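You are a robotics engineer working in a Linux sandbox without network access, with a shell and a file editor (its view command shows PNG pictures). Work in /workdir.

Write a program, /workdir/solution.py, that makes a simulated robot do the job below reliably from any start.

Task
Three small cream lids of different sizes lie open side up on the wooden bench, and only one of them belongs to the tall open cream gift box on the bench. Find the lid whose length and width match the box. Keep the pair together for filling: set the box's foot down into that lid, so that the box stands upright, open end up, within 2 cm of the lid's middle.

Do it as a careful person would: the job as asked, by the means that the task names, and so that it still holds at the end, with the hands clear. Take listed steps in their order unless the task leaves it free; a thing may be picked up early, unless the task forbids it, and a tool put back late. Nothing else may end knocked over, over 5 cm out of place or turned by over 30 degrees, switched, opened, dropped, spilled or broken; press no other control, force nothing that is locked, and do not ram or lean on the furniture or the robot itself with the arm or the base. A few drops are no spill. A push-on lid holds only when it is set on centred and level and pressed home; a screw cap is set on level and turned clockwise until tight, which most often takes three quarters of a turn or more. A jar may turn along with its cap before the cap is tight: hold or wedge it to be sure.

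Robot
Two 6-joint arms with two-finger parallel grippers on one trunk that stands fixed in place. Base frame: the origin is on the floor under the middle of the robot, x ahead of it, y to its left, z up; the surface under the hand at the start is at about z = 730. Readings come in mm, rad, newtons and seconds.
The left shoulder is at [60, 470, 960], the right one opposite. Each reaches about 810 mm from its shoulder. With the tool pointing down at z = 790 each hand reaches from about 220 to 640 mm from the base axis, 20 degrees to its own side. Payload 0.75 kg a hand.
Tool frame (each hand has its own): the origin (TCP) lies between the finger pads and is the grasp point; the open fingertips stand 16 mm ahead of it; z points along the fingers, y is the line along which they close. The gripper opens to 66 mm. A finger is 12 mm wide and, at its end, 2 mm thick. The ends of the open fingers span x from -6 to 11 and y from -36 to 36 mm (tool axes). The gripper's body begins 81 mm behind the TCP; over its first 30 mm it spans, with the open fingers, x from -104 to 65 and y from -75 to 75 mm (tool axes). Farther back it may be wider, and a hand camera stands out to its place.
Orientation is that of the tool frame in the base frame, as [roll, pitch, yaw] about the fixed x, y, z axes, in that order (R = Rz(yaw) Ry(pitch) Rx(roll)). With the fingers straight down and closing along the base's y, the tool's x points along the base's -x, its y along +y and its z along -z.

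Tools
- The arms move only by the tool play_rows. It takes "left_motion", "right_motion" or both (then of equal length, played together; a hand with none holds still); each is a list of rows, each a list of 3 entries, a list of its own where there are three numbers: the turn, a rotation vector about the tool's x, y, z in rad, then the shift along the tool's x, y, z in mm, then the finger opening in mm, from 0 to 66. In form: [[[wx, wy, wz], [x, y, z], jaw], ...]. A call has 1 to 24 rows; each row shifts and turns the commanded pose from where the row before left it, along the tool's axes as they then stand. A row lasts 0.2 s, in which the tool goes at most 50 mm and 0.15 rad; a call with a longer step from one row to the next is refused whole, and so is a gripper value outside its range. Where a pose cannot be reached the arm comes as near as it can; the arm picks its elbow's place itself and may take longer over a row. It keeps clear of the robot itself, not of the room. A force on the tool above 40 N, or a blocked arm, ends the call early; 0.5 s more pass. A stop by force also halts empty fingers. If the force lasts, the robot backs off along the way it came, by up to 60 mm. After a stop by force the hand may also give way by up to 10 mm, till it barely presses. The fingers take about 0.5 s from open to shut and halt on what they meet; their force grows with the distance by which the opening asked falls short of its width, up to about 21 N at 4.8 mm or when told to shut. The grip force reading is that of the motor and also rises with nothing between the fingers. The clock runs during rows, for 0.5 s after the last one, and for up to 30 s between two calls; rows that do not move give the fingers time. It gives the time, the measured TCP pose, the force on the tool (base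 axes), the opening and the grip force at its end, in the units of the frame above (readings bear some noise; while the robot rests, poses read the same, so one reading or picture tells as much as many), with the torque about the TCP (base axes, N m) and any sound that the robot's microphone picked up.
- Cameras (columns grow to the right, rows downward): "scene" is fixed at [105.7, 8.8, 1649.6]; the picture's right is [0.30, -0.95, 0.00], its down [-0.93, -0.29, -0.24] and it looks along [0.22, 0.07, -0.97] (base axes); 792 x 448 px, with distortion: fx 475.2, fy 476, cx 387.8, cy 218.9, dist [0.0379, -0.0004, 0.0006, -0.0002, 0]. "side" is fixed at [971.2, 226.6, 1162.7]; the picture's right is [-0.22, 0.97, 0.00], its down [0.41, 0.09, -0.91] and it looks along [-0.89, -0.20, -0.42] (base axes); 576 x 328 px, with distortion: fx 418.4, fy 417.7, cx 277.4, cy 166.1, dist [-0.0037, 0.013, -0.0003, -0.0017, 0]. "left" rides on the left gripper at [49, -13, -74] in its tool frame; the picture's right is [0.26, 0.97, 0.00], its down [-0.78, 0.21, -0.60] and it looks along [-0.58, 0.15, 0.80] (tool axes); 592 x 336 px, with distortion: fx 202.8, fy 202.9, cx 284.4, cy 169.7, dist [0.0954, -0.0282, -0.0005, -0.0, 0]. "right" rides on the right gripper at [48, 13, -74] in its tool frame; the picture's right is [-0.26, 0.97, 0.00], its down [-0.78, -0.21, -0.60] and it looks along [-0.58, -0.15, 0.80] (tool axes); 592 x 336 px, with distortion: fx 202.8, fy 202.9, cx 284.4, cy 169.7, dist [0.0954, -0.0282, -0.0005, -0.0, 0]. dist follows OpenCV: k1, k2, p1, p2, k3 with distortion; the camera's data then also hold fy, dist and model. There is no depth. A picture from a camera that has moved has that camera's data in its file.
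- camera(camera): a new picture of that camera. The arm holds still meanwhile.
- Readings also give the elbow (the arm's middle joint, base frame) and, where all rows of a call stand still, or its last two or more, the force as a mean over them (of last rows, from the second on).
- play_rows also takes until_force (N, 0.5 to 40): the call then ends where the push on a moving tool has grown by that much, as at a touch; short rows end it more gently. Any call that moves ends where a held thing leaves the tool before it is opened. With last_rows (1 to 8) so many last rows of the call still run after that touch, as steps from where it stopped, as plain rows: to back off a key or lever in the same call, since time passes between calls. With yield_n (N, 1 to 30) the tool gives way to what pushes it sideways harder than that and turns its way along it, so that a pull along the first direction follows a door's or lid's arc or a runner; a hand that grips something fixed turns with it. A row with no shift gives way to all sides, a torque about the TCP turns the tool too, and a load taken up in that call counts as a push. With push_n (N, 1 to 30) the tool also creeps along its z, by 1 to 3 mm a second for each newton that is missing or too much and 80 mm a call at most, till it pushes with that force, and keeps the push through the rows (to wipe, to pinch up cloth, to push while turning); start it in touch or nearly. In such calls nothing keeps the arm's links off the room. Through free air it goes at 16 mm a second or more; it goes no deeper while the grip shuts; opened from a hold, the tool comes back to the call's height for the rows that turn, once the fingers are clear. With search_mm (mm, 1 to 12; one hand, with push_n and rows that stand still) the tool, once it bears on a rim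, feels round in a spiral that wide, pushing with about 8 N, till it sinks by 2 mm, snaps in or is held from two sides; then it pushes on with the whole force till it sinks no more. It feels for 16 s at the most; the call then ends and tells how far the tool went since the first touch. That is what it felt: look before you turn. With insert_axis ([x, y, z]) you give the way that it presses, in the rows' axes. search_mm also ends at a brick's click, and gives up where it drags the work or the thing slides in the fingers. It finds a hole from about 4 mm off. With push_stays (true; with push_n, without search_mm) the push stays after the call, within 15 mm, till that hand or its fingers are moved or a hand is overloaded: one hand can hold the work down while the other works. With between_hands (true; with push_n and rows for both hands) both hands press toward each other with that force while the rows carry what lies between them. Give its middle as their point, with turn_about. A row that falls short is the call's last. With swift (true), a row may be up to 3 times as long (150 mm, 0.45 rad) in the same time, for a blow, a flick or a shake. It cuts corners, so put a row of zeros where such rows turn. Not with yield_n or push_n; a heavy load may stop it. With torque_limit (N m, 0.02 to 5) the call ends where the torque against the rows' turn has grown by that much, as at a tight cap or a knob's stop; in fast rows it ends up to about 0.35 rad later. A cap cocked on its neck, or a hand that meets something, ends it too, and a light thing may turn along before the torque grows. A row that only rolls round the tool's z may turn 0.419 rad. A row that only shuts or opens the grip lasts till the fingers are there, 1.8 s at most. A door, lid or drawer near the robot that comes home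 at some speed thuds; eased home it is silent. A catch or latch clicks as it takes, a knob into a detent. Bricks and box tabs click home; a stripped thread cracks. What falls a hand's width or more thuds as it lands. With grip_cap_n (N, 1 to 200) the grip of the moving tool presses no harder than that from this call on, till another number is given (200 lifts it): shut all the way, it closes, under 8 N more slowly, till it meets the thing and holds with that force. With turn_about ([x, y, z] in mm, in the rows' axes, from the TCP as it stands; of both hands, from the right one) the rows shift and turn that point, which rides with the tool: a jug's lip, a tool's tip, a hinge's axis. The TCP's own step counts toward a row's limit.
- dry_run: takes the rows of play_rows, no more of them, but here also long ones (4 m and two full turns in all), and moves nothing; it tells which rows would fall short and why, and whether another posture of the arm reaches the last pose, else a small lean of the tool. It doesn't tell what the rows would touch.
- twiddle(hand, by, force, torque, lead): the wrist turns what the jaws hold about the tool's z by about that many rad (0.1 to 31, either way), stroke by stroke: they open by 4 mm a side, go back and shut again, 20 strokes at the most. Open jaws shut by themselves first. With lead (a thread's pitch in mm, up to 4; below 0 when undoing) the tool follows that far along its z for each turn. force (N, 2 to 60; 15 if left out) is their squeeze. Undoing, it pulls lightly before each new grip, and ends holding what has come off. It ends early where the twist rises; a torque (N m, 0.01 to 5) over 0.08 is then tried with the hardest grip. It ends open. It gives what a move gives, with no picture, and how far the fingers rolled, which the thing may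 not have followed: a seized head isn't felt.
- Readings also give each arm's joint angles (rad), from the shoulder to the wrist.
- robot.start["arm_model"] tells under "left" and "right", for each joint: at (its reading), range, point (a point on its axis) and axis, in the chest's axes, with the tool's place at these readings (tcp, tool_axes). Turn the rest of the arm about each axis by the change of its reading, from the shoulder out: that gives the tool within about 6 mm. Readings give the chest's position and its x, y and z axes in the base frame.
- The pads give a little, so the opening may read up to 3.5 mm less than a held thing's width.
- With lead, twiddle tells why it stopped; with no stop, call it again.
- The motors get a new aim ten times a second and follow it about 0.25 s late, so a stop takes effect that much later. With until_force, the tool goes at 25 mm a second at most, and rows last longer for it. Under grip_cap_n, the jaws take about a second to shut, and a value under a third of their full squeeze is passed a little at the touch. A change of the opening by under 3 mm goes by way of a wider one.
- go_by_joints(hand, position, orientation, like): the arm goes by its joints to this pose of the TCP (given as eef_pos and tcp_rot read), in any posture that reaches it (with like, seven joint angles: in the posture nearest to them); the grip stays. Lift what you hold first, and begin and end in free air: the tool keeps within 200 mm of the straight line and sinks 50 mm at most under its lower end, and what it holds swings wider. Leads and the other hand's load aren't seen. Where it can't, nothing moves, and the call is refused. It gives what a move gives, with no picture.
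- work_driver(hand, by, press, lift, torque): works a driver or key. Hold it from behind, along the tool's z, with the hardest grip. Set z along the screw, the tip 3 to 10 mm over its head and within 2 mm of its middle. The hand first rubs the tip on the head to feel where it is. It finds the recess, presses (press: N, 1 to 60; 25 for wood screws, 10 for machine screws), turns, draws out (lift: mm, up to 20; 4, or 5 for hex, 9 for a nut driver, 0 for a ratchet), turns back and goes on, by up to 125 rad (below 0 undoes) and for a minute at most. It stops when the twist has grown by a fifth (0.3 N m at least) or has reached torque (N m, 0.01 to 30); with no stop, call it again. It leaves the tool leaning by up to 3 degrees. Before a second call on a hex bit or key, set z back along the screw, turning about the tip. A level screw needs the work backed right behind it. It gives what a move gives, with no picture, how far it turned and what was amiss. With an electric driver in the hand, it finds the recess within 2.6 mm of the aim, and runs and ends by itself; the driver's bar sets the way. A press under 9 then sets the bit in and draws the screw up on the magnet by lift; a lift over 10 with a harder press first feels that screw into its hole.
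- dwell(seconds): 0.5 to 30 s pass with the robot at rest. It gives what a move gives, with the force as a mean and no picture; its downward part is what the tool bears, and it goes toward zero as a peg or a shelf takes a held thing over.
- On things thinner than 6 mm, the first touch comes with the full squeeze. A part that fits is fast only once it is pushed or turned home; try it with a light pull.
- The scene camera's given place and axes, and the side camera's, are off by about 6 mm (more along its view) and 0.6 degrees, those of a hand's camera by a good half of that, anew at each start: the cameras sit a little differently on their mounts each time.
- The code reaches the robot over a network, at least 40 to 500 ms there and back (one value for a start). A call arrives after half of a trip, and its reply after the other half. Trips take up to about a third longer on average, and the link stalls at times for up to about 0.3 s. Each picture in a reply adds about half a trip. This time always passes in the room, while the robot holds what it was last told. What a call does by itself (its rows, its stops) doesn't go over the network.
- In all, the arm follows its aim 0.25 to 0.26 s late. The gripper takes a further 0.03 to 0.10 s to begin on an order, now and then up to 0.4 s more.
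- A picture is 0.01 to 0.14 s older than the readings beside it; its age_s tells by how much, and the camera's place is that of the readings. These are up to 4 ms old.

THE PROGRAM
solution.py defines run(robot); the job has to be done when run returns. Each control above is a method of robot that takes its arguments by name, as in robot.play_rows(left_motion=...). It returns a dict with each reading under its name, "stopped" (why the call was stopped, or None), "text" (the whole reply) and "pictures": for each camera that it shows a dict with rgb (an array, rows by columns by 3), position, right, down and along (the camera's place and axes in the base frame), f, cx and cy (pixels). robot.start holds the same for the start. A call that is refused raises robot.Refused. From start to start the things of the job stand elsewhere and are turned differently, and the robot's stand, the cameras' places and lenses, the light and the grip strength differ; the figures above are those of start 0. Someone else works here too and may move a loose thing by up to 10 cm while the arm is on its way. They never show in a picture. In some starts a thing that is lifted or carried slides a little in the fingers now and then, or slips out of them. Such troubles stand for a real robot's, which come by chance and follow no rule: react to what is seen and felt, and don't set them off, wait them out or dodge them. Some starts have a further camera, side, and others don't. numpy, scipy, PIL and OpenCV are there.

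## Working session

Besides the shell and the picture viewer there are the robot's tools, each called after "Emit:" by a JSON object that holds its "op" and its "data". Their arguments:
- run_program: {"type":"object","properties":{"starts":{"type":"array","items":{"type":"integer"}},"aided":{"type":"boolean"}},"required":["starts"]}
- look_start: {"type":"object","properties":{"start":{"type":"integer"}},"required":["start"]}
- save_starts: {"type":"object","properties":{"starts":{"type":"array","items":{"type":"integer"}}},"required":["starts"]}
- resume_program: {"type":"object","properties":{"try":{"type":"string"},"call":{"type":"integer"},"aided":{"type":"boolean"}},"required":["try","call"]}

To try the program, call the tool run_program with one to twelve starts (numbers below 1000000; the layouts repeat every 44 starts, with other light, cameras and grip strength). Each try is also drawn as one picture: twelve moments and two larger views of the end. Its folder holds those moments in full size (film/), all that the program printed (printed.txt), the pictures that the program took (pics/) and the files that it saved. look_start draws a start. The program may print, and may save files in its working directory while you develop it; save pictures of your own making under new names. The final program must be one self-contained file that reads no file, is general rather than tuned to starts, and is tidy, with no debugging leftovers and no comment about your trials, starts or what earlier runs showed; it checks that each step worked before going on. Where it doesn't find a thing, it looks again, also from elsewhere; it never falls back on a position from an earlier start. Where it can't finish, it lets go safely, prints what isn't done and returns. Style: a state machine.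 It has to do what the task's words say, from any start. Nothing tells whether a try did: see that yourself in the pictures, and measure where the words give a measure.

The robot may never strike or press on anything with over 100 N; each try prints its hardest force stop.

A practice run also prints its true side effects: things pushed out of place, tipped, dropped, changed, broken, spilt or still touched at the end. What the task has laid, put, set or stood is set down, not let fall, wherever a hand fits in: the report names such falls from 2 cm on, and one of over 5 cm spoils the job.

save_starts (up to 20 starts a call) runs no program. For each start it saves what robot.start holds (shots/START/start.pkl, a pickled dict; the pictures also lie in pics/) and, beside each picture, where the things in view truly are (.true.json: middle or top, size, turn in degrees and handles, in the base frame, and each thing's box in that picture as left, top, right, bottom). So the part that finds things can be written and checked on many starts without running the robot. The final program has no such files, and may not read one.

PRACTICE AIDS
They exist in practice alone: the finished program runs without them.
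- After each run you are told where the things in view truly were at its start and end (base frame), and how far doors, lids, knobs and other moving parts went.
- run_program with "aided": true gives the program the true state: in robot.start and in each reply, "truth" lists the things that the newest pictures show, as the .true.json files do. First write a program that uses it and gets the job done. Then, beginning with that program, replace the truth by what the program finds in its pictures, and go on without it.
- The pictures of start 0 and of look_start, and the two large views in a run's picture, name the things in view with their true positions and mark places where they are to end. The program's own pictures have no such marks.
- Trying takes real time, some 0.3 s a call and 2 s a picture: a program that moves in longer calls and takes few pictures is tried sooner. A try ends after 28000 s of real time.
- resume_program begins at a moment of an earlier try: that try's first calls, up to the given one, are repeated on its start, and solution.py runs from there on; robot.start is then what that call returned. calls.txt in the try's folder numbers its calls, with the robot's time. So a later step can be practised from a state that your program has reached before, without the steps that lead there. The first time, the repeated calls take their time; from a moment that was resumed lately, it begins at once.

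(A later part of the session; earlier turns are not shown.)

```bash
cd /workdir && ls && cat build.sh && grep -n "(-15, 0" -r src/ && wc -l src/*
```

```text
__pycache__
build.sh
common.py
dbg.py
devtail.py
e1.py
e2.py
e3.py
e4.py
edit.py
ev.py
ev2.py
final_040.py
inject.json
jl.py
kin.py
lag.py
layouts.pkl
pics
reach.py
runs
shots
show.py
slides.py
sm.sh
solution.py
src
src_011
src_012
src_015
src_019
src_024
src_026
src_028
src_037
src_039
src_040
src_043
src_046
start0
stops.py
t16.py
t_104.py
t_35.py
t_bare.py
t_bare2.py
t_bare3.py
t_blk.py
t_c.py
t_det.py
t_fit.py
t_fuse.py
t_fv.py
t_gate.py
t_held.py
t_held2.py
t_id.py
t_id2.py
t_id3.py
t_id4.py
t_insp.py
t_insp2.py
t_lay.py
t_lo.py
t_lo2.py
t_look.py
t_m.py
t_mc.py
t_mc2.py
t_mc3.py
t_mc4.py
t_mc5.py
t_mc6.py
t_mv.py
t_new.py
t_one.py
t_pair.py
t_plan.py
t_rob.py
t_room.py
t_seam.py
t_seat.py
t_sw.py
t_sw2.py
t_tip.py
t_tip2.py
t_votes.py
v
zoom.py
#!/bin/bash
cd /workdir; cat src/*.py > solution.py; [ "$1" = final ] || cat devtail.py >> solution.py; python3 -c "import ast;ast.parse(open('solution.py').read())"
src/e_plan.py:20:FRAMINGS = [(0, 0), (15, 0), (-15, 0), *product((80, -80, 110, -110), (0, 25, -25))]
src/e_plan.py:33:    for degrees, offset in product((-15, 0, 10, 20, 30, 40, 50, 60), (0, 12, 24)):
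  100 src/a_head.py
  123 src/b_vision.py
  225 src/c_fit.py
  226 src/d_arm.py
  207 src/e_plan.py
  408 src/f_job.py
 1289 total
```

```bash
cd /workdir && sed -i 's/product((-15, 0, 10, 20, 30, 40, 50, 60), (0, 12, 24))/product((0, 10, 20, 30, 40, 50), (0, 12, 24))/' src/e_plan.py && ./build.sh final && sed -n 1,450p solution.py
```

```text
"""Stand the tall gift box in the lid that matches it.

The box and the lids are found by their cream rims. One hand carries the box,
the camera of the other hand watches its foot, and the foot goes into the lid
corner first. Lengths are in mm, angles in rad, poses are 4 x 4 matrices.
"""
from collections import Counter, namedtuple
from contextlib import suppress
from itertools import product

import cv2
import numpy as np
from scipy.spatial.transform import Rotation

BENCH_Z = 730.0
BOX = np.array([89.0, 44.0, 113.0])     # the gift box: length, width, height
LID_EXCESS = 6.0                        # a lid is this much longer and wider than its box
LID = np.array([BOX[0] + LID_EXCESS, BOX[1] + LID_EXCESS, 22.0])
BOARD = 2.0                             # thickness of the card
UP = np.array([0.0, 0.0, 1.0])
DEG = np.pi / 180
inv = np.linalg.inv
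norm = np.linalg.norm


# ------------------------------------------------------------------ geometry

def rot(vector):
    return Rotation.from_rotvec(vector).as_matrix()


def rotvec(matrix):
    return Rotation.from_matrix(matrix).as_rotvec()


def rx(a):
    return np.array([[1, 0, 0], [0, np.cos(a), -np.sin(a)], [0, np.sin(a), np.cos(a)]])


def ry(a):
    return np.array([[np.cos(a), 0, np.sin(a)], [0, 1, 0], [-np.sin(a), 0, np.cos(a)]])


def rz(a):
    return np.array([[np.cos(a), -np.sin(a), 0], [np.sin(a), np.cos(a), 0], [0, 0, 1]])


def unit(v):
    return v / (norm(v, axis=-1, keepdims=True) + 1e-12)


def frame(rotation=np.eye(3), position=(0, 0, 0)):
    pose = np.eye(4)
    pose[:3, :3], pose[:3, 3] = rotation, position
    return pose


def shift(x, y, z):
    return frame(position=(x, y, z))


def apply(pose, points):
    return np.asarray(points, float) @ pose[:3, :3].T + pose[:3, 3]


def turn_about(pivot, rotation):
    return frame(rotation, pivot - rotation @ pivot)


def on_bench(x, y, yaw):
    return frame(rz(yaw), (x, y, BENCH_Z))


def yaw_of(pose):
    return np.arctan2(pose[1, 0], pose[0, 0])


def tilt_of(pose):
    return np.arccos(np.clip(pose[2, 2], -1, 1))


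def gap(a, b):
    """Distance and angle between two poses."""
    return norm(a[:3, 3] - b[:3, 3]), norm(rotvec(a[:3, :3].T @ b[:3, :3]))


def blend(a, b, t):
    turn = rotvec(a[:3, :3].T @ b[:3, :3])
    return frame(a[:3, :3] @ rot(t * turn), (1 - t) * a[:3, 3] + t * b[:3, 3])


def both_ways(pose):
    """The two poses of a box that a half turn makes alike."""
    return pose, pose @ frame(rz(np.pi))


def facing_like(pose, other):
    return max(both_ways(pose), key=lambda way: way[:3, 0] @ other[:3, 0])


# -------------------------------------------------------------------- vision

class View:
    """A picture with its camera."""

    def __init__(self, picture):
        axes = np.column_stack([picture[k] for k in ("right", "down", "along")])
        self.pose = frame(rot(rotvec(axes)), picture["position"])
        self.focal = np.array([picture["f"], picture.get("fy", picture["f"])])
        self.centre = np.array([picture["cx"], picture["cy"]])
        self.dist = picture.get("dist", np.zeros(5))
        self.rgb = np.asarray(picture["rgb"], np.float32) + 15
        self.size = np.array(self.rgb.shape[1::-1])
        self.black = 0.36 * np.percentile(self.rgb[..., 0], 85)     # the robot is darker than this

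    @property
    def eye(self):
        return self.pose[:3, 3]

    def project(self, points):
        """Pixels of base-frame points; those out of the lens's field get negative ones."""
        p = (points - self.eye) @ self.pose[:3, :3]
        depth = np.maximum(p[..., 2], 1e-3)
        x, y = p[..., 0] / depth, p[..., 1] / depth
        k1, k2, p1, p2, k3 = self.dist
        r2 = x * x + y * y
        radial = 1 + r2 * (k1 + r2 * (k2 + r2 * k3))
        xy = np.stack([x * radial + 2 * p1 * x * y + p2 * (r2 + 2 * x * x),
                       y * radial + p1 * (r2 + 2 * y * y) + 2 * p2 * x * y], -1)
        return np.where(r2[..., None] < 3.2, xy * self.focal + self.centre, -99.0)

    def shows(self, pixels, margin=0):
        return np.all((pixels >= margin) & (pixels <= self.size - 1 - margin), axis=-1)

    def sample(self, pixels):
        return cv2.remap(self.rgb, pixels.astype(np.float32), None, cv2.INTER_LINEAR,
                         borderMode=cv2.BORDER_REPLICATE)


# A rectangular rim, as it would be if it lay at the height of a lid's rim.
Rim = namedtuple("Rim", "middle yaw length width score shade")
MAP_STEP, MAP_REACH, MAP_MIDDLE = 1.5, 450.0, np.array([470.0, 0.0])


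def map_points(turn, cells):
    """Base-frame points of cells (column, row) of a map of the bench that is turned by `turn`."""
    xy = (cells * MAP_STEP - MAP_REACH) @ rz(turn)[:2, :2].T + MAP_MIDDLE
    return np.concatenate([xy, np.full(xy.shape[:-1] + (1,), BENCH_Z + LID[2])], -1)


def ridges(brightness, span):
    """How clearly (0 to 1) a thin bright line runs along the row through each cell."""
    smooth = cv2.blur(brightness, (5, 1))
    rise, fall = (smooth - np.roll(smooth, s, 0) for s in (span, -span))
    strength = 0.25 * np.maximum(rise, fall).clip(0, 0.3) + np.minimum(rise, fall).clip(-0.05)
    return cv2.dilate(np.clip((strength - 0.02) / 0.1, 0, 1), np.ones((3, 1)))


def rectangles(along, across, arm=12, smallest=16, largest=115):
    """Rectangles (score, left, top, right, bottom) whose four sides lie on ridges."""
    def corners(sx, sy):
        a = cv2.blur(along, (arm, 1), anchor=(0 if sx > 0 else arm - 1, 0))
        b = cv2.blur(across, (1, arm), anchor=(0, 0 if sy > 0 else arm - 1))
        both = cv2.GaussianBlur(a * b, (0, 0), 0.8)
        return np.argwhere((both > 0.15) & (both == cv2.dilate(both, np.ones((5, 5)))))[:, ::-1]

    rows, columns = np.cumsum(along, 1), np.cumsum(across, 0)
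    found = []
    for sy in (1, -1):
        first, second = corners(1, sy), corners(-1, -sy)
        span = (second[None] - first[:, None]) * (1, sy)
        i, j = np.nonzero(np.all((span >= smallest) & (span <= largest), -1))
        (x0, y0), (x1, y1) = np.minimum(first[i], second[j]).T, np.maximum(first[i], second[j]).T
        sides = np.array([(rows[y, x1] - rows[y, x0]) / (x1 - x0) for y in (y0, y1)]
                         + [(columns[y1, x] - columns[y0, x]) / (y1 - y0) for x in (x0, x1)])
        score = 0.7 * sides.mean(0) + 0.3 * sides.min(0)
        found += [r for r in zip(score, x0, y0, x1, y1) if r[0] > 0.45]
    return found


def find_rims(view):
    """The rims in a picture that have grey card inside and wood around them."""
    n = int(2 * MAP_REACH / MAP_STEP)
    cells = np.stack(np.meshgrid(np.arange(n), np.arange(n)), -1).astype(float)
    flat = np.log(view.sample(view.project(map_points(0, cells))))
    pixel = (view.eye[2] - BENCH_Z) / view.focal[0]
    span = int(np.clip(round(1.8 * pixel / MAP_STEP), 2, 4))
    found = []
    for turn in np.arange(0, 90, 2.5) * DEG:
        matrix = cv2.getRotationMatrix2D((n / 2, n / 2), turn / DEG, 1)
        image = cv2.warpAffine(flat, matrix, (n, n), borderMode=cv2.BORDER_REPLICATE)
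        bright, warmth = image[..., 1].copy(), image[..., 0] - image[..., 2]
        for score, x0, y0, x1, y1 in rectangles(ridges(bright, span), ridges(bright.T, span).T):
            if min(x0, y0) < 10:
                continue
            inside = np.s_[y0 + 3:y1 - 2, x0 + 3:x1 - 2]
            around = np.s_[y0 - 10:y1 + 11, x0 - 10:x1 + 11]
            if np.percentile(warmth[around], 80) - np.percentile(warmth[inside], 85) < 0.15:
                continue
            rim = np.median(bright[[y0, y1], x0:x1])
            size = np.array([x1 - x0, y1 - y0]) * MAP_STEP + BOARD
            middle = map_points(turn, np.array([x0 + x1, y0 + y1]) / 2)[:2]
            found.append(Rim(middle, turn + (size[1] > size[0]) * np.pi / 2, size.max(), size.min(),
                             score, rim - np.percentile(bright[inside], 35)))
    rims = []
    for rim in sorted(found, key=lambda r: -r.score):
        if all(norm(rim.middle - r.middle) + abs(rim.length - r.length) / 2 > 12 for r in rims):
            rims.append(rim)
    return rims


def warmth_at(view, points):
    colours = np.log(view.sample(view.project(points)[None])[0])
    return colours[:, 0] - colours[:, 2]


def raised(view, rim, height):
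    """The pose and the length and width of a thing of this height that has this rim."""
    scale = (view.eye[2] - BENCH_Z - height) / (view.eye[2] - BENCH_Z - LID[2])
    middle = view.eye[:2] + scale * (rim.middle - view.eye[:2])
    return on_bench(*middle, rim.yaw), scale * np.array([rim.length, rim.width])


# ------------------------------------------------------------- fitting edges

# The pose of an open box, how much of its visible outline the picture bears
# out (0 to 1), on how many short pieces of edge, and the pose's 6 x 6 covariance.
Fit = namedtuple("Fit", "pose support pieces covariance")
PIECE = 7.0     # length in pixels of a piece of edge
FROM_AFAR = (6, 4, 3, 2, 1.5)   # how many pixels to search for edges, round by round
GRAIN = 0.7     # edges are placed in pixels, or in steps of so many mm where those are greater


def merit(fit):
    return fit.support * np.sqrt(fit.pieces)


def hidden_by(pose, size, eye, points, margin=2.0):
    """Which points lie in or behind a box, seen from `eye`."""
    start = apply(inv(pose), eye) - (0, 0, size[2] / 2)
    way = (points - eye) @ pose[:3, :3] + 1e-9
    low, high = (-size / 2 - margin - start) / way, (size / 2 + margin - start) / way
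    enter, leave = np.minimum(low, high).max(1), np.maximum(low, high).min(1)
    return (enter < leave) & (enter < 1) & (leave > 0)


def outline(view, size, pose, blocker=None):
    """Visible pieces of an open box's edges.

    Gives their middles in the box's frame, their normals in the picture (on the
    rim, towards the opening) and their widths in pixels (0 for a plain edge).
    """
    eye = apply(inv(pose), view.eye)
    feet = np.array([[1, -1, 0], [1, 1, 0], [-1, 1, 0], [-1, -1, 0]]) * size / 2
    normals = np.array([[1, 0, 0], [0, 1, 0], [-1, 0, 0], [0, -1, 0]])
    facing = [unit(eye - (feet[i] + feet[(i + 1) % 4]) / 2) @ normals[i] for i in range(4)]
    top, edges = size[2] * UP, []
    for i in range(4):
        a, b, inward = feet[i], feet[(i + 1) % 4], -normals[i] * BOARD / 2
        if eye[2] > size[2]:
            edges.append((a + top + inward, b + top + inward, inward))
        elif facing[i] > 0:
            edges.append((a + top, b + top, 0 * UP))
        if facing[i] > 0.08:
            edges.append((a, b, 0 * UP))
        if max(facing[i], facing[i - 1]) > 0.08:
            edges.append((a, a + top, 0 * UP))
    pieces = [np.zeros((0, 9))]
    for a, b, inward in edges:
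        ends = view.project(apply(pose, [a, b]))
        count = int(np.clip(norm(ends[1] - ends[0]) / PIECE - 0.4, 0, 24))
        for t in (np.arange(count) + 0.7) / (count + 0.4):
            pieces.append([np.r_[a + t * (b - a), unit(b - a), inward]])
    points, way, inward = np.split(np.concatenate(pieces), 3, axis=1)
    pixels = view.project(apply(pose, points))
    across = unit(view.project(apply(pose, points + way)) - pixels)[:, ::-1] * (1, -1)
    width = 2 * np.sum((view.project(apply(pose, points + inward)) - pixels) * across, 1)
    across[width < 0] *= -1
    width = np.where(abs(width) > 0.5, abs(width), 0)
    seen = view.shows(pixels, 5)
    if blocker is not None:
        seen &= ~hidden_by(*blocker, view.eye, apply(pose, points))
    return points[seen], across[seen], width[seen]


def grain_at(view, points):
    return np.maximum(GRAIN * view.focal[0] / norm(points - view.eye, axis=1), 1)


def edge_offsets(view, pixels, across, width, grain, reach):
    """How many grains along its normal the picture has each piece, how clearly, and if it is unhidden."""
    steps = np.arange(-reach, reach + 0.01, 0.25)
    along = across[:, ::-1] * (1, -1)

    def colours(side):
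        line = pixels[:, None] + (steps * grain[:, None] + side[:, None])[..., None] * across[:, None]
        return np.mean([view.sample(line + t * along[:, None]) for t in np.arange(-3, 4)], 0)

    half = np.maximum(width / 2, 0.7)
    outer, outer_rim, inner_rim, inner = (colours(s) for s in
                                          (-half - 0.7, 0.7 - half, half - 0.7, half + 0.7))
    level = (outer + outer_rim + inner_rim + inner).mean(1, keepdims=True) / 4
    rise, fall = (outer_rim - outer) / level, (inner_rim - inner) / level
    rim = rise @ (0, 0.7, 0.3) + fall @ (0.7, 0.6, -0.3)
    # From close by the card's seams show as thin lines; only a true edge also parts what lies farther off.
    changes = np.array([inner - outer, colours(2.5 * grain - 1.1) - colours(1.1 - 2.5 * grain)]) / level
    near, far = np.hypot(changes[..., 1], 1.5 * (changes[..., 0] - changes[..., 2]))
    step = near * np.minimum(2 * far / (near + 1e-6), 1) ** 2
    lit = np.where(width[:, None] > 0, outer_rim[..., 0], np.minimum(outer, inner)[..., 0]) > view.black
    strength = np.where(width[:, None] > 0, rim, 0.6 * step)
    peak = np.zeros_like(lit)
    peak[:, 1:-1] = (strength[:, 1:-1] >= strength[:, :-2]) & (strength[:, 1:-1] > strength[:, 2:])
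    merit = peak * lit * np.sqrt(strength.clip(0, 0.3)) * np.exp(-0.5 * (steps / reach) ** 2)
    rows, best = np.arange(len(pixels)), merit.argmax(1).clip(1, len(steps) - 2)
    before, at, after = (strength[rows, best + k] for k in (-1, 0, 1))
    offset = steps[best] + np.clip(0.125 * (before - after) / (before - 2 * at + after - 1e-9), -0.2, 0.2)
    clarity = np.clip((at - 0.015) / 0.05, 0, 1) * (merit.max(1) > 0)
    return offset, clarity, lit[:, len(steps) // 2] | (clarity > 0)


def fit_box(view, size, guess, pivot, spread, blocker=None, start=None, reaches=(4, 3, 2, 1.5)):
    """Fits an open box to the picture's edges, beginning at `start`.

    `spread` tells how far it may differ from `guess`: three turns about `pivot`, three shifts.
    """
    def pose_at(x):
        return shift(*x[3:]) @ turn_about(pivot, rot(x[:3])) @ guess

    change = (guess if start is None else start) @ inv(guess)
    x = np.r_[rotvec(change[:3, :3]), apply(change, pivot) - pivot]
    prior = np.diag(1 / np.asarray(spread, float) ** 2)
    for reach in reaches:
        points, across, width = outline(view, size, pose_at(x), blocker)
        if len(points) < 8:
            return Fit(guess, 0.0, 0, inv(prior))
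        pixels = view.project(apply(pose_at(x), points))
        grain = grain_at(view, apply(pose_at(x), points))
        offset, clarity, unhidden = edge_offsets(view, pixels, across, width, grain, reach)

        def miss(y):
            return np.sum((view.project(apply(pose_at(y), points)) - pixels) * across, 1) / grain - offset

        slope = np.column_stack([(miss(x + 1e-4 * e) + offset) / 1e-4 for e in np.eye(6)])
        for scale in (reach / 2, reach / 3, reach / 4):
            residual = miss(x)
            weight = clarity / (1 + (residual / scale) ** 2) ** 2 / 0.3 ** 2
            normal = slope.T @ (weight[:, None] * slope) + prior
            x = x - np.linalg.solve(normal, slope.T @ (weight * residual) + prior @ x)
    matched = np.sum(clarity * np.exp(-0.5 * (miss(x) / 0.6) ** 2))
    return Fit(pose_at(x), matched / max(unhidden.sum(), 1), matched, inv(normal))


def collar_clarity(view, box):
    """How clearly (0 to 1) an edge crosses the box's near walls where the rim of a lid round its foot would."""
    collar = box @ shift(0, 0, LID[2])
    points, across, width = outline(view, LID, collar)
    level = points[:, 2] == 0
    if level.sum() < 3:
        return 0.0
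    points = apply(collar, points[level])
    _, clarity, unhidden = edge_offsets(view, view.project(points), across[level], width[level],
                                        grain_at(view, points), 5)
    return clarity.sum() / max(unhidden.sum(), 1)


def edge_maps(view):
    """For eight directions of the normal: how clearly (0 to 1) there is an edge near each pixel."""
    log = np.log(cv2.GaussianBlur(view.rgb, (0, 0), 0.7))
    image = np.dstack([log[..., 1], 1.5 * (log[..., 0] - log[..., 2])])
    lit = cv2.dilate(view.rgb[..., 0], np.ones((3, 3))) > view.black
    x, y = np.meshgrid(np.arange(-5, 6), np.arange(-5, 6))
    maps = []
    for angle in np.arange(8) * np.pi / 8:
        n, t = x * np.cos(angle) + y * np.sin(angle), y * np.cos(angle) - x * np.sin(angle)
        kernel = n * np.exp(-n ** 2 / 1.2 - t ** 2 / 12)
        maps.append(norm(cv2.filter2D(image, -1, kernel / np.sum(kernel * n)), axis=-1))
    maps = np.array(maps)
    maps = np.clip((maps - 0.3 * maps.max(0) - 0.008) / 0.03, 0, 1) * lit
    return np.array([cv2.GaussianBlur(m, (0, 0), 1.0) for m in maps])


def search_box(view, size, guess, pivot, spread, blocker=None, sweep=9 * DEG):
    """As fit_box, for a box that may show up to `sweep` off the guessed line of sight."""
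    points, across, _ = outline(view, size, guess, blocker)
    if len(points) < 8:
        return Fit(guess, 0.0, 0, np.diag(np.square(spread)))
    maps = edge_maps(view)
    direction = np.round(np.arctan2(across[:, 1], across[:, 0]) / (np.pi / 8)).astype(int) % 8
    middle = apply(guess, points.mean(0))
    sight = unit(middle - view.eye)
    sideways = unit(np.cross(sight, view.pose[:3, 1]))
    angles = np.arange(-sweep, sweep, 1.5 / view.focal[0])
    grid = np.array(list(product(angles, angles)))
    swings = rot(grid @ np.array([sideways, np.cross(sight, sideways)]))
    starts = []
    for roll, nearer in product(np.array([-5, 0, 5]) * DEG, (-0.06, 0, 0.06)):
        pose = shift(*nearer * (view.eye - middle)) @ turn_about(middle, rot(roll * sight)) @ guess
        rays = apply(pose, points) - view.eye
        pixels = view.project(rays @ swings.transpose(0, 2, 1) + view.eye)
        u, v = np.round(pixels).clip(0, view.size - 1).astype(int).transpose(2, 0, 1)
        score = (maps[direction, v, u] * view.shows(pixels)).mean(1)
        score = score.reshape(len(angles), -1).astype(np.float32)
        for i in np.flatnonzero(score == cv2.dilate(score, np.ones((5, 5)))):
            starts.append((score.flat[i], i, pose))
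    starts.sort(key=lambda start: -start[0])
    fits = [fit_box(view, size, guess, pivot, spread, blocker, turn_about(view.eye, swings[i]) @ pose, FROM_AFAR)
            for _, i, pose in starts[:10]]
    fits += [fit_box(view, size, guess, pivot, spread, blocker, fit.pose, (10,) + FROM_AFAR)
             for fit in sorted(fits, key=merit)[-3:]]
    return max(fits, key=merit)


def search_held(view, guess, spread):
    """As fit_box, in the tool's frame, for a box that may have slid and turned between the pads."""
    def fit(start, reaches):
        return fit_box(view, BOX, guess, np.zeros(3), spread, None, start, reaches)

    stayed = fit(guess, FROM_AFAR)
    if stayed.support > 0.68:
        return stayed
    starts = [frame(ry(turn * DEG)) @ guess @ shift(0, 0, -drop)
              for turn, drop in product(range(-20, 21, 5), range(-3, 25, 3))]
    rough = sorted((fit(start, (20, 12, 7, 4)) for start in starts), key=merit, reverse=True)
    return max([stayed] + [fit(result.pose, (4, 3, 2, 1.5)) for result in rough[:8]], key=merit)


# A fingertip's outline in the tool frame, from the finger's inner face, and the
# shifts by which a hand's camera may sit off its given place.
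FINGER = np.array([[13.9, 13.4, -9.6], [9.3, 0, 16.1], [-0.8, 0, 15.6], [-8.0, 1.3, -9.6]])
MOUNT_SHIFTS = np.array(list(product(np.arange(-11, 11.1, 1.0), repeat=3)))


def finger_votes(view, tool, opening):
    """For each shift of the camera: how well the fingertips' dark outline then fits the picture."""
    votes = np.zeros(len(MOUNT_SHIFTS))
    for side in (1, -1):
        corners = (FINGER + (0, opening / 2, 0)) * (1, side, 1)
        pixels = view.project(apply(tool, corners))
        for i in range(3):
            outward = unit(pixels[i + 1] - pixels[i])[::-1] * (1, -1)
            outward *= np.sign(outward @ (pixels[i] - pixels.mean(0)))
            edge = np.linspace(corners[i], corners[i + 1], 9)[1:-1]
            edge = view.project(apply(tool, edge - MOUNT_SHIFTS[:, None]))
            inside, outside, beyond = (view.sample(edge + d * outward)[..., 0] for d in (-1.2, 1.2, 3))
            votes += np.mean((outside - inside) / (beyond + 10) * (inside < 1.3 * view.black), 1)
    return votes


# ---------------------------------------------------------------------- arms
```

```bash
cd /workdir && sed -n 450,885p solution.py
```

```text
UPPER_ARM, FOREARM, HAND = 306.0, 300.0, 200.0
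TOOL_AXES = np.array([[0.0, 0, 1], [0, 1, 0], [-1, 0, 0]])
# Joints: base, shoulder (from upright), elbow (from straight), forearm roll, wrist bend, hand roll.
JOINT_LOW = np.array([-3.05, -1.6, 0.0, -3.05, 0.15, -3.05])
JOINT_HIGH = np.array([3.05, 1.417, 2.9, 3.05, 2.19, 3.05])
# How far a joint's aim has to lead it while its angle grows or shrinks, with the arm stretched out.
LEAD_GROWING = np.array([1, 9, 10, 2, 1, 2]) / 1000
LEAD_SHRINKING = np.array([-1, -35, -6, -2, -8, -2]) / 1000
SHOULDER = {"left": np.array([60.0, 470, 960]), "right": np.array([60.0, -470, 960])}
PARKED = np.array([0.0, -0.35, 1.9, 0, 1.5, 0])
STRAIGHT = 0.65          # with the elbow bent less, friction can read as a great force along the arm
OPEN, AJAR = 66.0, 8.0
# Balls (x, y, z, radius in the tool frame) that enclose a hand with open fingers.
HAND_BALLS = np.array([[0, 36, 2, 15], [0, -36, 2, 15], [0, 46, -32, 24], [0, -46, -32, 24],
                       [0, 56, -68, 30], [0, -56, -68, 30], [0, 66, -105, 36], [0, -66, -105, 36],
                       [0, 0, -110, 45], [0, 0, -160, 45], [-84, 0, -104, 42], [-42, 0, -125, 35],
                       [49, 0, -78, 30]], float)


def tool_pose(side, q):
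    upper = rz(q[0]) @ ry(q[1] - np.pi / 2)
    fore = upper @ ry(q[2])
    hand = fore @ rx(q[3]) @ ry(q[4]) @ rx(q[5])
    return frame(hand @ TOOL_AXES,
                 SHOULDER[side] + UPPER_ARM * upper[:, 0] + FOREARM * fore[:, 0] + HAND * hand[:, 0])


def wrist_from_shoulder(side, pose):
    return pose[:3, 3] - HAND * pose[:3, 2] - SHOULDER[side]


def joints_for(side, pose):
    """Joint angles (elbow up) for a pose; the arm is all but straight where that is too far."""
    w = wrist_from_shoulder(side, pose)
    elbow = np.arccos(np.clip((w @ w - UPPER_ARM ** 2 - FOREARM ** 2) / (2 * UPPER_ARM * FOREARM), -1, 0.985))
    base = np.arctan2(w[1], w[0])
    shoulder = (np.arctan2(np.hypot(w[0], w[1]), w[2])
                - np.arctan2(FOREARM * np.sin(elbow), UPPER_ARM + FOREARM * np.cos(elbow)))
    m = (rz(base) @ ry(shoulder + elbow - np.pi / 2)).T @ pose[:3, :3] @ TOOL_AXES.T
    return np.array([base, shoulder, elbow, np.arctan2(m[1, 0], -m[2, 0]),
                     np.arccos(np.clip(m[0, 0], -1, 1)), np.arctan2(m[0, 1], m[0, 2])])


def raised_shoulder(q):
    return q - (0, 0.2, 0, 0, 0, 0)


def leeway(side, poses):
    """About how many mm the arm stays from its limits along these poses; below 0 it fails."""
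    q = np.array([joints_for(side, pose) for pose in poses])
    reach = UPPER_ARM + FOREARM - max(norm(wrist_from_shoulder(side, pose)) for pose in poses)
    return min(reach, 150 * np.min(q - JOINT_LOW), 250 * np.min(JOINT_HIGH - q))


def arm_balls(side, q):
    pose = tool_pose(side, q)
    elbow = SHOULDER[side] + UPPER_ARM * (rz(q[0]) @ ry(q[1]))[:, 2]
    links = np.linspace(elbow, pose[:3, 3] - HAND * pose[:3, 2], 7)
    return np.r_[np.c_[apply(pose, HAND_BALLS[:, :3]), HAND_BALLS[:, 3]], np.c_[links, np.full(7, 45.0)]]


def box_balls(pose):
    return np.c_[apply(pose, list(product((-25, 25), (0,), (15, 55, 95)))), np.full(6, 34.0)]


def clearance(a, b):
    return np.min(norm(a[:, None, :3] - b[None, :, :3], axis=-1) - a[:, None, 3] - b[None, :, 3])


def lowest(balls):
    return np.min(balls[:, 2] - balls[:, 3])


def line(a, b, step=20.0):
    """Poses along the straight way from a to b, without a."""
    distance, angle = gap(a, b)
    count = int(np.ceil(max(distance, 250 * angle, 1e-6) / step))
    return [blend(a, b, t) for t in np.arange(1, count + 1) / count]


class Interrupted(Exception):
    """The robot ended a move early."""


class Arm:
    """One arm. Poses given to it are true ones: it allows for what its readings are known to be off."""

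    def __init__(self, robot, side, both):
        self.robot, self.side, self.both = robot, side, both
        self.take(robot.start)
        self.aim = self.read
        self.jaw = OPEN
        self.error = np.eye(4)      # of the readings: a turn about the tool's origin and a shift
        self.trim = np.zeros(6)
        self.growing = np.ones(6, bool)
        self.mount = inv(self.read) @ View(robot.start["pictures"][side]).pose
        self.mount_votes = -0.002 * np.sum(MOUNT_SHIFTS ** 2, 1)

    def take(self, reply):
        self.read = frame(Rotation.from_euler("xyz", reply[self.side + "_tcp_rot"]).as_matrix(),
                          reply[self.side + "_eef_pos"])
        self.width = reply[self.side + "_grip_width"]

    @property
    def pose(self):
        return frame(self.error[:3, :3] @ self.read[:3, :3], self.read[:3, 3] + self.error[:3, 3])

    @property
    def joints(self):
        return joints_for(self.side, self.read)

    def as_read(self, pose):
        return frame(self.error[:3, :3].T @ pose[:3, :3], pose[:3, 3] - self.error[:3, 3])

    def joints_at(self, pose):
        return joints_for(self.side, self.as_read(pose))

    def correct(self, change):
        """Takes note that the hand truly is at `change` @ its supposed pose."""
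        true = change @ self.pose
        self.error = frame(true[:3, :3] @ self.read[:3, :3].T, true[:3, 3] - self.read[:3, 3])

    def look(self, at_fingers=False):
        """A picture from the hand's camera; the open fingers in it can tell how that sits on the hand."""
        view = View(self.robot.camera(camera=self.side)["pictures"][self.side])
        self.read = view.pose @ inv(self.mount)
        if at_fingers:
            self.mount_votes += finger_votes(view, self.read, self.width)
        view.pose = self.pose @ shift(*MOUNT_SHIFTS[self.mount_votes.argmax()]) @ self.mount
        return view

    def play(self, aims, **options):
        """Sends aims for the tool, one row each. Raises Interrupted if the robot stops early."""
        steps = [a for pair in zip([self.aim] + aims, aims) for a in line(*pair, step=35.0)]
        for first in range(0, len(steps), 24):
            rows, aim = [], self.aim
            for goal in steps[first:first + 24]:
                step, aim = inv(aim) @ goal, goal
                rows.append([rotvec(step[:3, :3]).tolist(), step[:3, 3].tolist(), float(self.jaw)])
            reply = self.robot.play_rows(**{self.side + "_motion": rows}, **options)
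            self.take(reply)
            self.aim = aim
            if reply["stopped"]:
                self.aim_anew(reply)
                raise Interrupted(f"the {self.side} arm stopped: {reply['stopped']}")

    def aim_anew(self, reply):
        """After a stop it is unknown where the aims are: sets both to where the tools are."""
        for side in self.both:
            with suppress(self.robot.Refused):
                reply = self.robot.go_by_joints(hand=side, position=reply[side + "_eef_pos"],
                                                orientation=reply[side + "_tcp_rot"],
                                                like=reply[side + "_joint angles"])
        for arm in self.both.values():
            arm.take(reply)
            arm.aim, arm.trim = arm.read, np.zeros(6)

    def follow(self, path, tries=4):
        """Follows joint angles, aiming each joint ahead by what its friction holds it back."""
        aims, last = [], self.joints
        for q in path:
            moves = abs(q - last) > 0.004
            self.growing, last = np.where(moves, q > last, self.growing), np.where(moves, q, last)
            shrinking = LEAD_SHRINKING.copy()
            shrinking[1] *= norm(wrist_from_shoulder(self.side, tool_pose(self.side, q))[:2]) / 540
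            aims.append(tool_pose(self.side, q + self.trim + np.where(self.growing, LEAD_GROWING, shrinking)))
        try:
            self.play(aims)
        except Interrupted as stop:
            if tries == 1 or "force" not in str(stop) or self.joints[2] > STRAIGHT:
                raise
            self.follow(path[np.argmin(norm(path - self.joints, axis=1)):], tries - 1)

    def swing(self, goal):
        """Goes to joint angles, all joints together."""
        count = int(np.ceil(abs(goal - self.joints).max() / 0.06)) + 1
        self.trim = np.zeros(6)
        self.follow(np.linspace(self.joints, goal, count + 1)[1:])

    def glide(self, *goals, step=20.0):
        """Goes in straight lines through the goals, `step` mm a row."""
        goals = [self.as_read(goal) for goal in goals]
        poses = [p for pair in zip([self.read] + goals, goals) for p in line(*pair, step)]
        self.follow([joints_for(self.side, pose) for pose in poses])

    def take_up(self, target, share):
        """Aims beyond by a share of what the soft joints have left of the way to the target."""
        self.trim = np.clip(self.trim + share * (target - self.joints), -0.03, 0.03)

    def settle(self, goal, tolerance=2.0, step=20.0):
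        """Glides to the goal and corrects until the readings agree with it."""
        self.glide(goal, step=step)
        target = self.joints_at(goal)
        for _ in range(4):
            distance, angle = gap(self.pose, goal)
            if max(distance, 100 * angle) < tolerance:
                break
            self.take_up(target, 0.5)
            self.follow([target])

    def ease(self, goals, point, step, free=False):
        """Takes a point that rides with the tool along straight lines, never raising the shoulder.

        The shoulder sticks when it turns back, so the tool rather tips outward about the point.
        With `free` nothing is touched on the way, and what is left of it goes into the trim.
        """
        goals = [pose @ shift(*point) for pose in [self.read] + [self.as_read(goal) for goal in goals]]
        path = [self.joints]
        for pose in (p for pair in zip(goals, goals[1:]) for p in line(*pair, step)):
            axis = unit(np.cross(UP, pose[:3, 3] - SHOULDER[self.side]))
            for tip in np.arange(0, 4, 0.1) * DEG:
                q = joints_for(self.side, turn_about(pose[:3, 3], rot(tip * axis)) @ pose @ shift(*-point))
                if q[1] >= path[-1][1]:
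                    break
            path.append(q)
        self.follow(path[1:])
        if free:
            self.take_up(path[-1], 0.5)

    def grip(self, opening, force):
        self.jaw = opening
        self.play([self.aim] * 4, grip_cap_n=force)


# ------------------------------------------------------------------ planning

# The tool's pose in the box's frame, the fingers' opening before and in the grip, and their force.
Grasp = namedtuple("Grasp", "tool opening width force cost")
# One hand's leaving the box at the pose `end`; it carries the box to above `approach` first.
Landing = namedtuple("Landing", "cost side grasp end approach")
# One hand's taking the box from one pose on the bench to another.
Transfer = namedtuple("Transfer", "cost side grasp start end")
GENTLE, FIRM = 11.0, 25.0   # N; a firm squeeze across the box would crush it
STOPOVER_COST = 8.0         # of setting the box down on the way and gripping it anew
CARRY_HEIGHT = 52.0         # of the box's foot above the bench
STAND_OFF = 25.0            # how far short of the lid, by each wall, the box is carried upright
ROLL, PITCH = 19 * DEG, 11 * DEG     # the box's tilt as its first corner goes in
INSET = 10.0                # how far from the lid's walls that corner goes in
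DRAG = 10.0                 # how far it then takes the lid along, by each wall
HOVER, ENTRY = -30.0, 7.5   # its depth under the lid's rim while it is measured, and as it goes in
# From there on: depth, distance from the walls (below 0 it drags the lid into line) and share of the tilt.
SEATING = ((8, -2, 0.95), (9, -6, 0.6), (13, -9, 0.25), (20, -DRAG, 0.05), (25, -DRAG, 0))
# Rolls and pans (degrees) of the watching camera in which its own fingers hide little of the box.
FRAMINGS = [(0, 0), (15, 0), (-15, 0), *product((80, -80, 110, -110), (0, 25, -25))]


def leaning(towards, lean, position):
    """A tool that points down, leaning towards a level direction, with its camera underneath."""
    z = towards * np.sin(lean) - UP * np.cos(lean)
    x = -towards * np.cos(lean) - UP * np.sin(lean)
    return frame(np.column_stack([x, np.cross(z, x), z]), position)


def all_grasps():
    """Across the box's width, leaning along it; or pinching an end wall, leaning across."""
    grasps = []
    for degrees, offset in product((0, 10, 20, 30, 40, 50), (0, 12, 24)):
        tool = leaning(np.array([1.0, 0, 0]), degrees * DEG, (-offset, 0, BOX[2] - 32))
        grasps.append(Grasp(tool, OPEN, BOX[1], GENTLE, (degrees / 30) ** 2 + (offset / 14) ** 2))
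    for degrees, side in product((10, 15, 20, 25, 30, 35), (1.0, -1.0)):
        position = ((BOARD - BOX[0]) / 2, 6.5 * side, BOX[2] - min(26 - 0.6 * degrees, 14))
        tool = leaning(np.array([0, side, 0]), degrees * DEG, position)
        grasps.append(Grasp(tool, 36.0, BOARD, FIRM, 3 + (degrees / 20) ** 2 + max(22 - hold_depth(tool), 0)))
    return grasps


def hold_depth(tool):
    """How far the fingertips reach down over the box's rim."""
    return BOX[2] - apply(tool, (0, 0, 16))[2]


def backed_off(tool, distance):
    """The tool's pose in the box's frame once the fingertips are drawn to this far above the rim."""
    way = unit(UP - tool[:3, 2])
    return shift(*way * (hold_depth(tool) + distance) / way[2]) @ tool


def foot_corner(corner):
    return np.r_[corner * BOX[:2] / 2, 0]


def entry_pose(corner, depth, inset=INSET, tilt=1.0):
    """The box's pose in the lid's frame, with this corner of its foot lowest, `depth` under the rim."""
    place = np.r_[corner * (LID[:2] / 2 - BOARD - inset), LID[2] - depth]
    return frame(ry(tilt * corner[0] * PITCH) @ rx(-tilt * corner[1] * ROLL), place) @ shift(*-foot_corner(corner))


def lifted(pose):
    return shift(0, 0, CARRY_HEIGHT) @ pose


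def towards_corner(pose, corner, distance):
    return pose @ shift(*distance * corner, 0)


def best_corner(side, tool, lid):
    """The leeway for putting the box in, and the corner to lead with: one from which the shoulder sinks."""
    options = []
    for corner in map(np.array, product((1, -1), repeat=2)):
        poses = [lid @ entry_pose(corner, *stage) @ tool for stage in ((HOVER,), (ENTRY,), SEATING[-1])]
        sinking = joints_for(side, poses[2])[1] - joints_for(side, poses[1])[1]
        options.append((min(leeway(side, poses), 600 * sinking), corner))
    return max(options, key=lambda option: option[0])


def carry_leeway(side, tool, start, end):
    poses = [pose @ tool for pose in [lifted(start)] + line(lifted(start), lifted(end), 60.0) + [end]]
    rolls = np.array([joints_for(side, pose) for pose in poses])[:, [3, 5]]
    return leeway(side, poses) if abs(np.diff(rolls, axis=0)).max() < 1.2 else -1.0


def tightness(room, ample=45.0):
    """The cost of having less than ample leeway."""
    return np.inf if room < 1 else (max(ample - room, 0) / 15) ** 2 + 2 * max(10 - room, 0)


def landings(goal, into_lid):
    """All the ways in which a hand can leave the box at the goal, the cheapest first."""
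    found = []
    for side, grasp, end in product(SHOULDER, all_grasps(), both_ways(goal)):
        room, approach = leeway(side, [end @ grasp.tool, end @ backed_off(grasp.tool, 10)]), end
        if into_lid and room > -3 * DRAG:
            room, corner = best_corner(side, grasp.tool, end)
            approach = towards_corner(end, corner, STAND_OFF)
        cost = grasp.cost + tightness(room, 58 if into_lid else 45)
        if cost < np.inf:
            found.append(Landing(cost, side, grasp, end, approach))
    return sorted(found, key=lambda landing: landing.cost)


def plan_transfer(box, options, limit=np.inf):
    """The cheapest way under the limit to take the box to one of these landings, or None."""
    best = None
    for (cost, side, grasp, end, approach), start in product(options, both_ways(box)):
        if cost >= limit:
            break
        room = leeway(side, [start @ grasp.tool, start @ backed_off(grasp.tool, 20)])
        if cost + tightness(room) < limit:
            rolls = [joints_for(side, pose @ grasp.tool)[5] for pose in (start, end)]
            cost += tightness(min(room, carry_leeway(side, grasp.tool, start, approach))) + 0.2 * norm(rolls) ** 2
            if cost < limit:
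                best, limit = Transfer(cost, side, grasp, start, end), cost
    return best


def is_bare(view, box, spot):
    """Whether the picture, with the box in it, shows only wood where that would stand at this spot."""
    grid = np.array(list(product(np.linspace(-1, 1, 25), np.linspace(-1, 1, 15), (0,))))
    wood = np.percentile(warmth_at(view, apply(box, 150 * grid)), 70)
    points = apply(spot, (BOX / 2 + 15) * grid)
    points = points[~hidden_by(box, BOX, view.eye, points, margin=8)]
    return view.shows(view.project(points)).all() and np.percentile(warmth_at(view, points), 2) > wood - 0.15


def plan_stopover(view, box, lid, options, limit):
    """A transfer to a bare spot from which one of these landings in the lid is easy, or None.

    Both legs together must cost less than the limit.
    """
    best = None
    offsets = sorted(product(np.arange(-210, 211, 35), repeat=2), key=norm)
    for offset, yaw in product(offsets, np.arange(0, 180, 30) * DEG):
        spot, way = on_bench(*box[:2, 3] + offset, yaw), norm(offset) / 50
        if way < limit and gap(spot, lid)[0] > 115 and is_bare(view, box, spot):
            second = plan_transfer(spot, options, limit - way)
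            first = second and plan_transfer(box, landings(spot, into_lid=False), limit - way - second.cost)
            if first:
                best, limit = first, way + first.cost + second.cost
    return best


def camera_pose(target, azimuth, elevation, distance, roll=0.0, pan=0.0):
    """A hand camera's pose with the target in the upper half of the picture, clear of the fingers."""
    outward = np.array([np.cos(azimuth), np.sin(azimuth), 0])
    sight = -outward * np.cos(elevation) - UP * np.sin(elevation)
    right = unit(np.cross(UP, sight))
    axes = np.column_stack([right, np.cross(sight, right), sight]) @ rz(roll) @ ry(pan) @ rx(-20 * DEG)
    return frame(axes, target - distance * sight)


def lookout(side, mount, target):
    """Joint angles from which a hand's camera looks down on a part of the bench."""
    x, y, _ = SHOULDER[side] - target
    return joints_for(side, camera_pose(target, np.arctan2(y, x), 55 * DEG, 550) @ inv(mount))


def swing_is_clear(side, start, goal, obstacles, floor):
    for q in np.linspace(start, goal, 14)[1:]:
        balls = arm_balls(side, q)
        if lowest(balls) < floor or clearance(balls, obstacles) < 20:
            return False
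    return True


def hidden_share(eye, points, balls):
    """The share of the points that the balls hide from the eye."""
    rays, centres = points - eye, balls[:, :3] - eye
    along = np.clip(unit(rays) @ centres.T, 0, norm(rays, axis=1)[:, None])
    return np.mean(np.any(norm(along[..., None] * unit(rays)[:, None] - centres, axis=-1) < balls[:, 3], 1))


def plan_watch(side, start, mount, lid, holder_balls, sights):
    """Joint angles and an opening with which a hand's camera sees the lid and the box over it, or None.

    It prefers a line of sight that differs from the given ones. The box shows between the open
    fingers, or, with the camera on its side, above the shut ones.
    """
    target = apply(lid, (0, 0, 30))
    points = apply(lid, list(product((-45, 45), (-22, 22), (0, 22, 55, 90))))
    obstacles = np.r_[holder_balls, box_balls(lid), box_balls(lifted(lid))]
    options = []
    for place in product(np.arange(36) * 10 * DEG, np.array([25, 35, 45, 55]) * DEG,
                         (170, 195, 220, 250, 280, 320, 370, 420)):
        azimuth, elevation, distance = place
        eye = camera_pose(target, *place)[:3, 3]
        alike = [unit(target - eye) @ sight for sight in sights]
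        if norm(eye - SHOULDER[side]) < 730 and max(alike, default=0) < 0.92:
            skew = abs((azimuth - yaw_of(lid)) % (np.pi / 2) - np.pi / 4) / (np.pi / 4)
            cost = (distance / 50 + 2 * skew ** 3 + abs(elevation / DEG - 35) / 20
                    + 8 * hidden_share(eye, points, holder_balls)
                    + 24 * sum(max(cosine - 0.5, 0) ** 2 for cosine in alike))
            options += [(cost + 0.4 * (roll != 0) + 0.3 * (pan != 0), place, roll, pan) for roll, pan in FRAMINGS]
    for _, place, roll, pan in sorted(options):
        pose = camera_pose(target, *place, roll * DEG, pan * DEG) @ inv(mount)
        q = joints_for(side, pose)
        if (leeway(side, [pose]) > 20 and clearance(arm_balls(side, q), obstacles) > 35
                and all(swing_is_clear(side, other, q, obstacles, BENCH_Z + 70) for other in (start, PARKED))):
            return q, (OPEN if abs(roll) < 45 else AJAR)
    return None


# ------------------------------------------------------------------- the job

# How far poses may be off (three turns, three shifts): a thing from its rim, a hand from its
# readings, the box as it is gripped, and then as it slides between the pads (in the tool's axes).
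```

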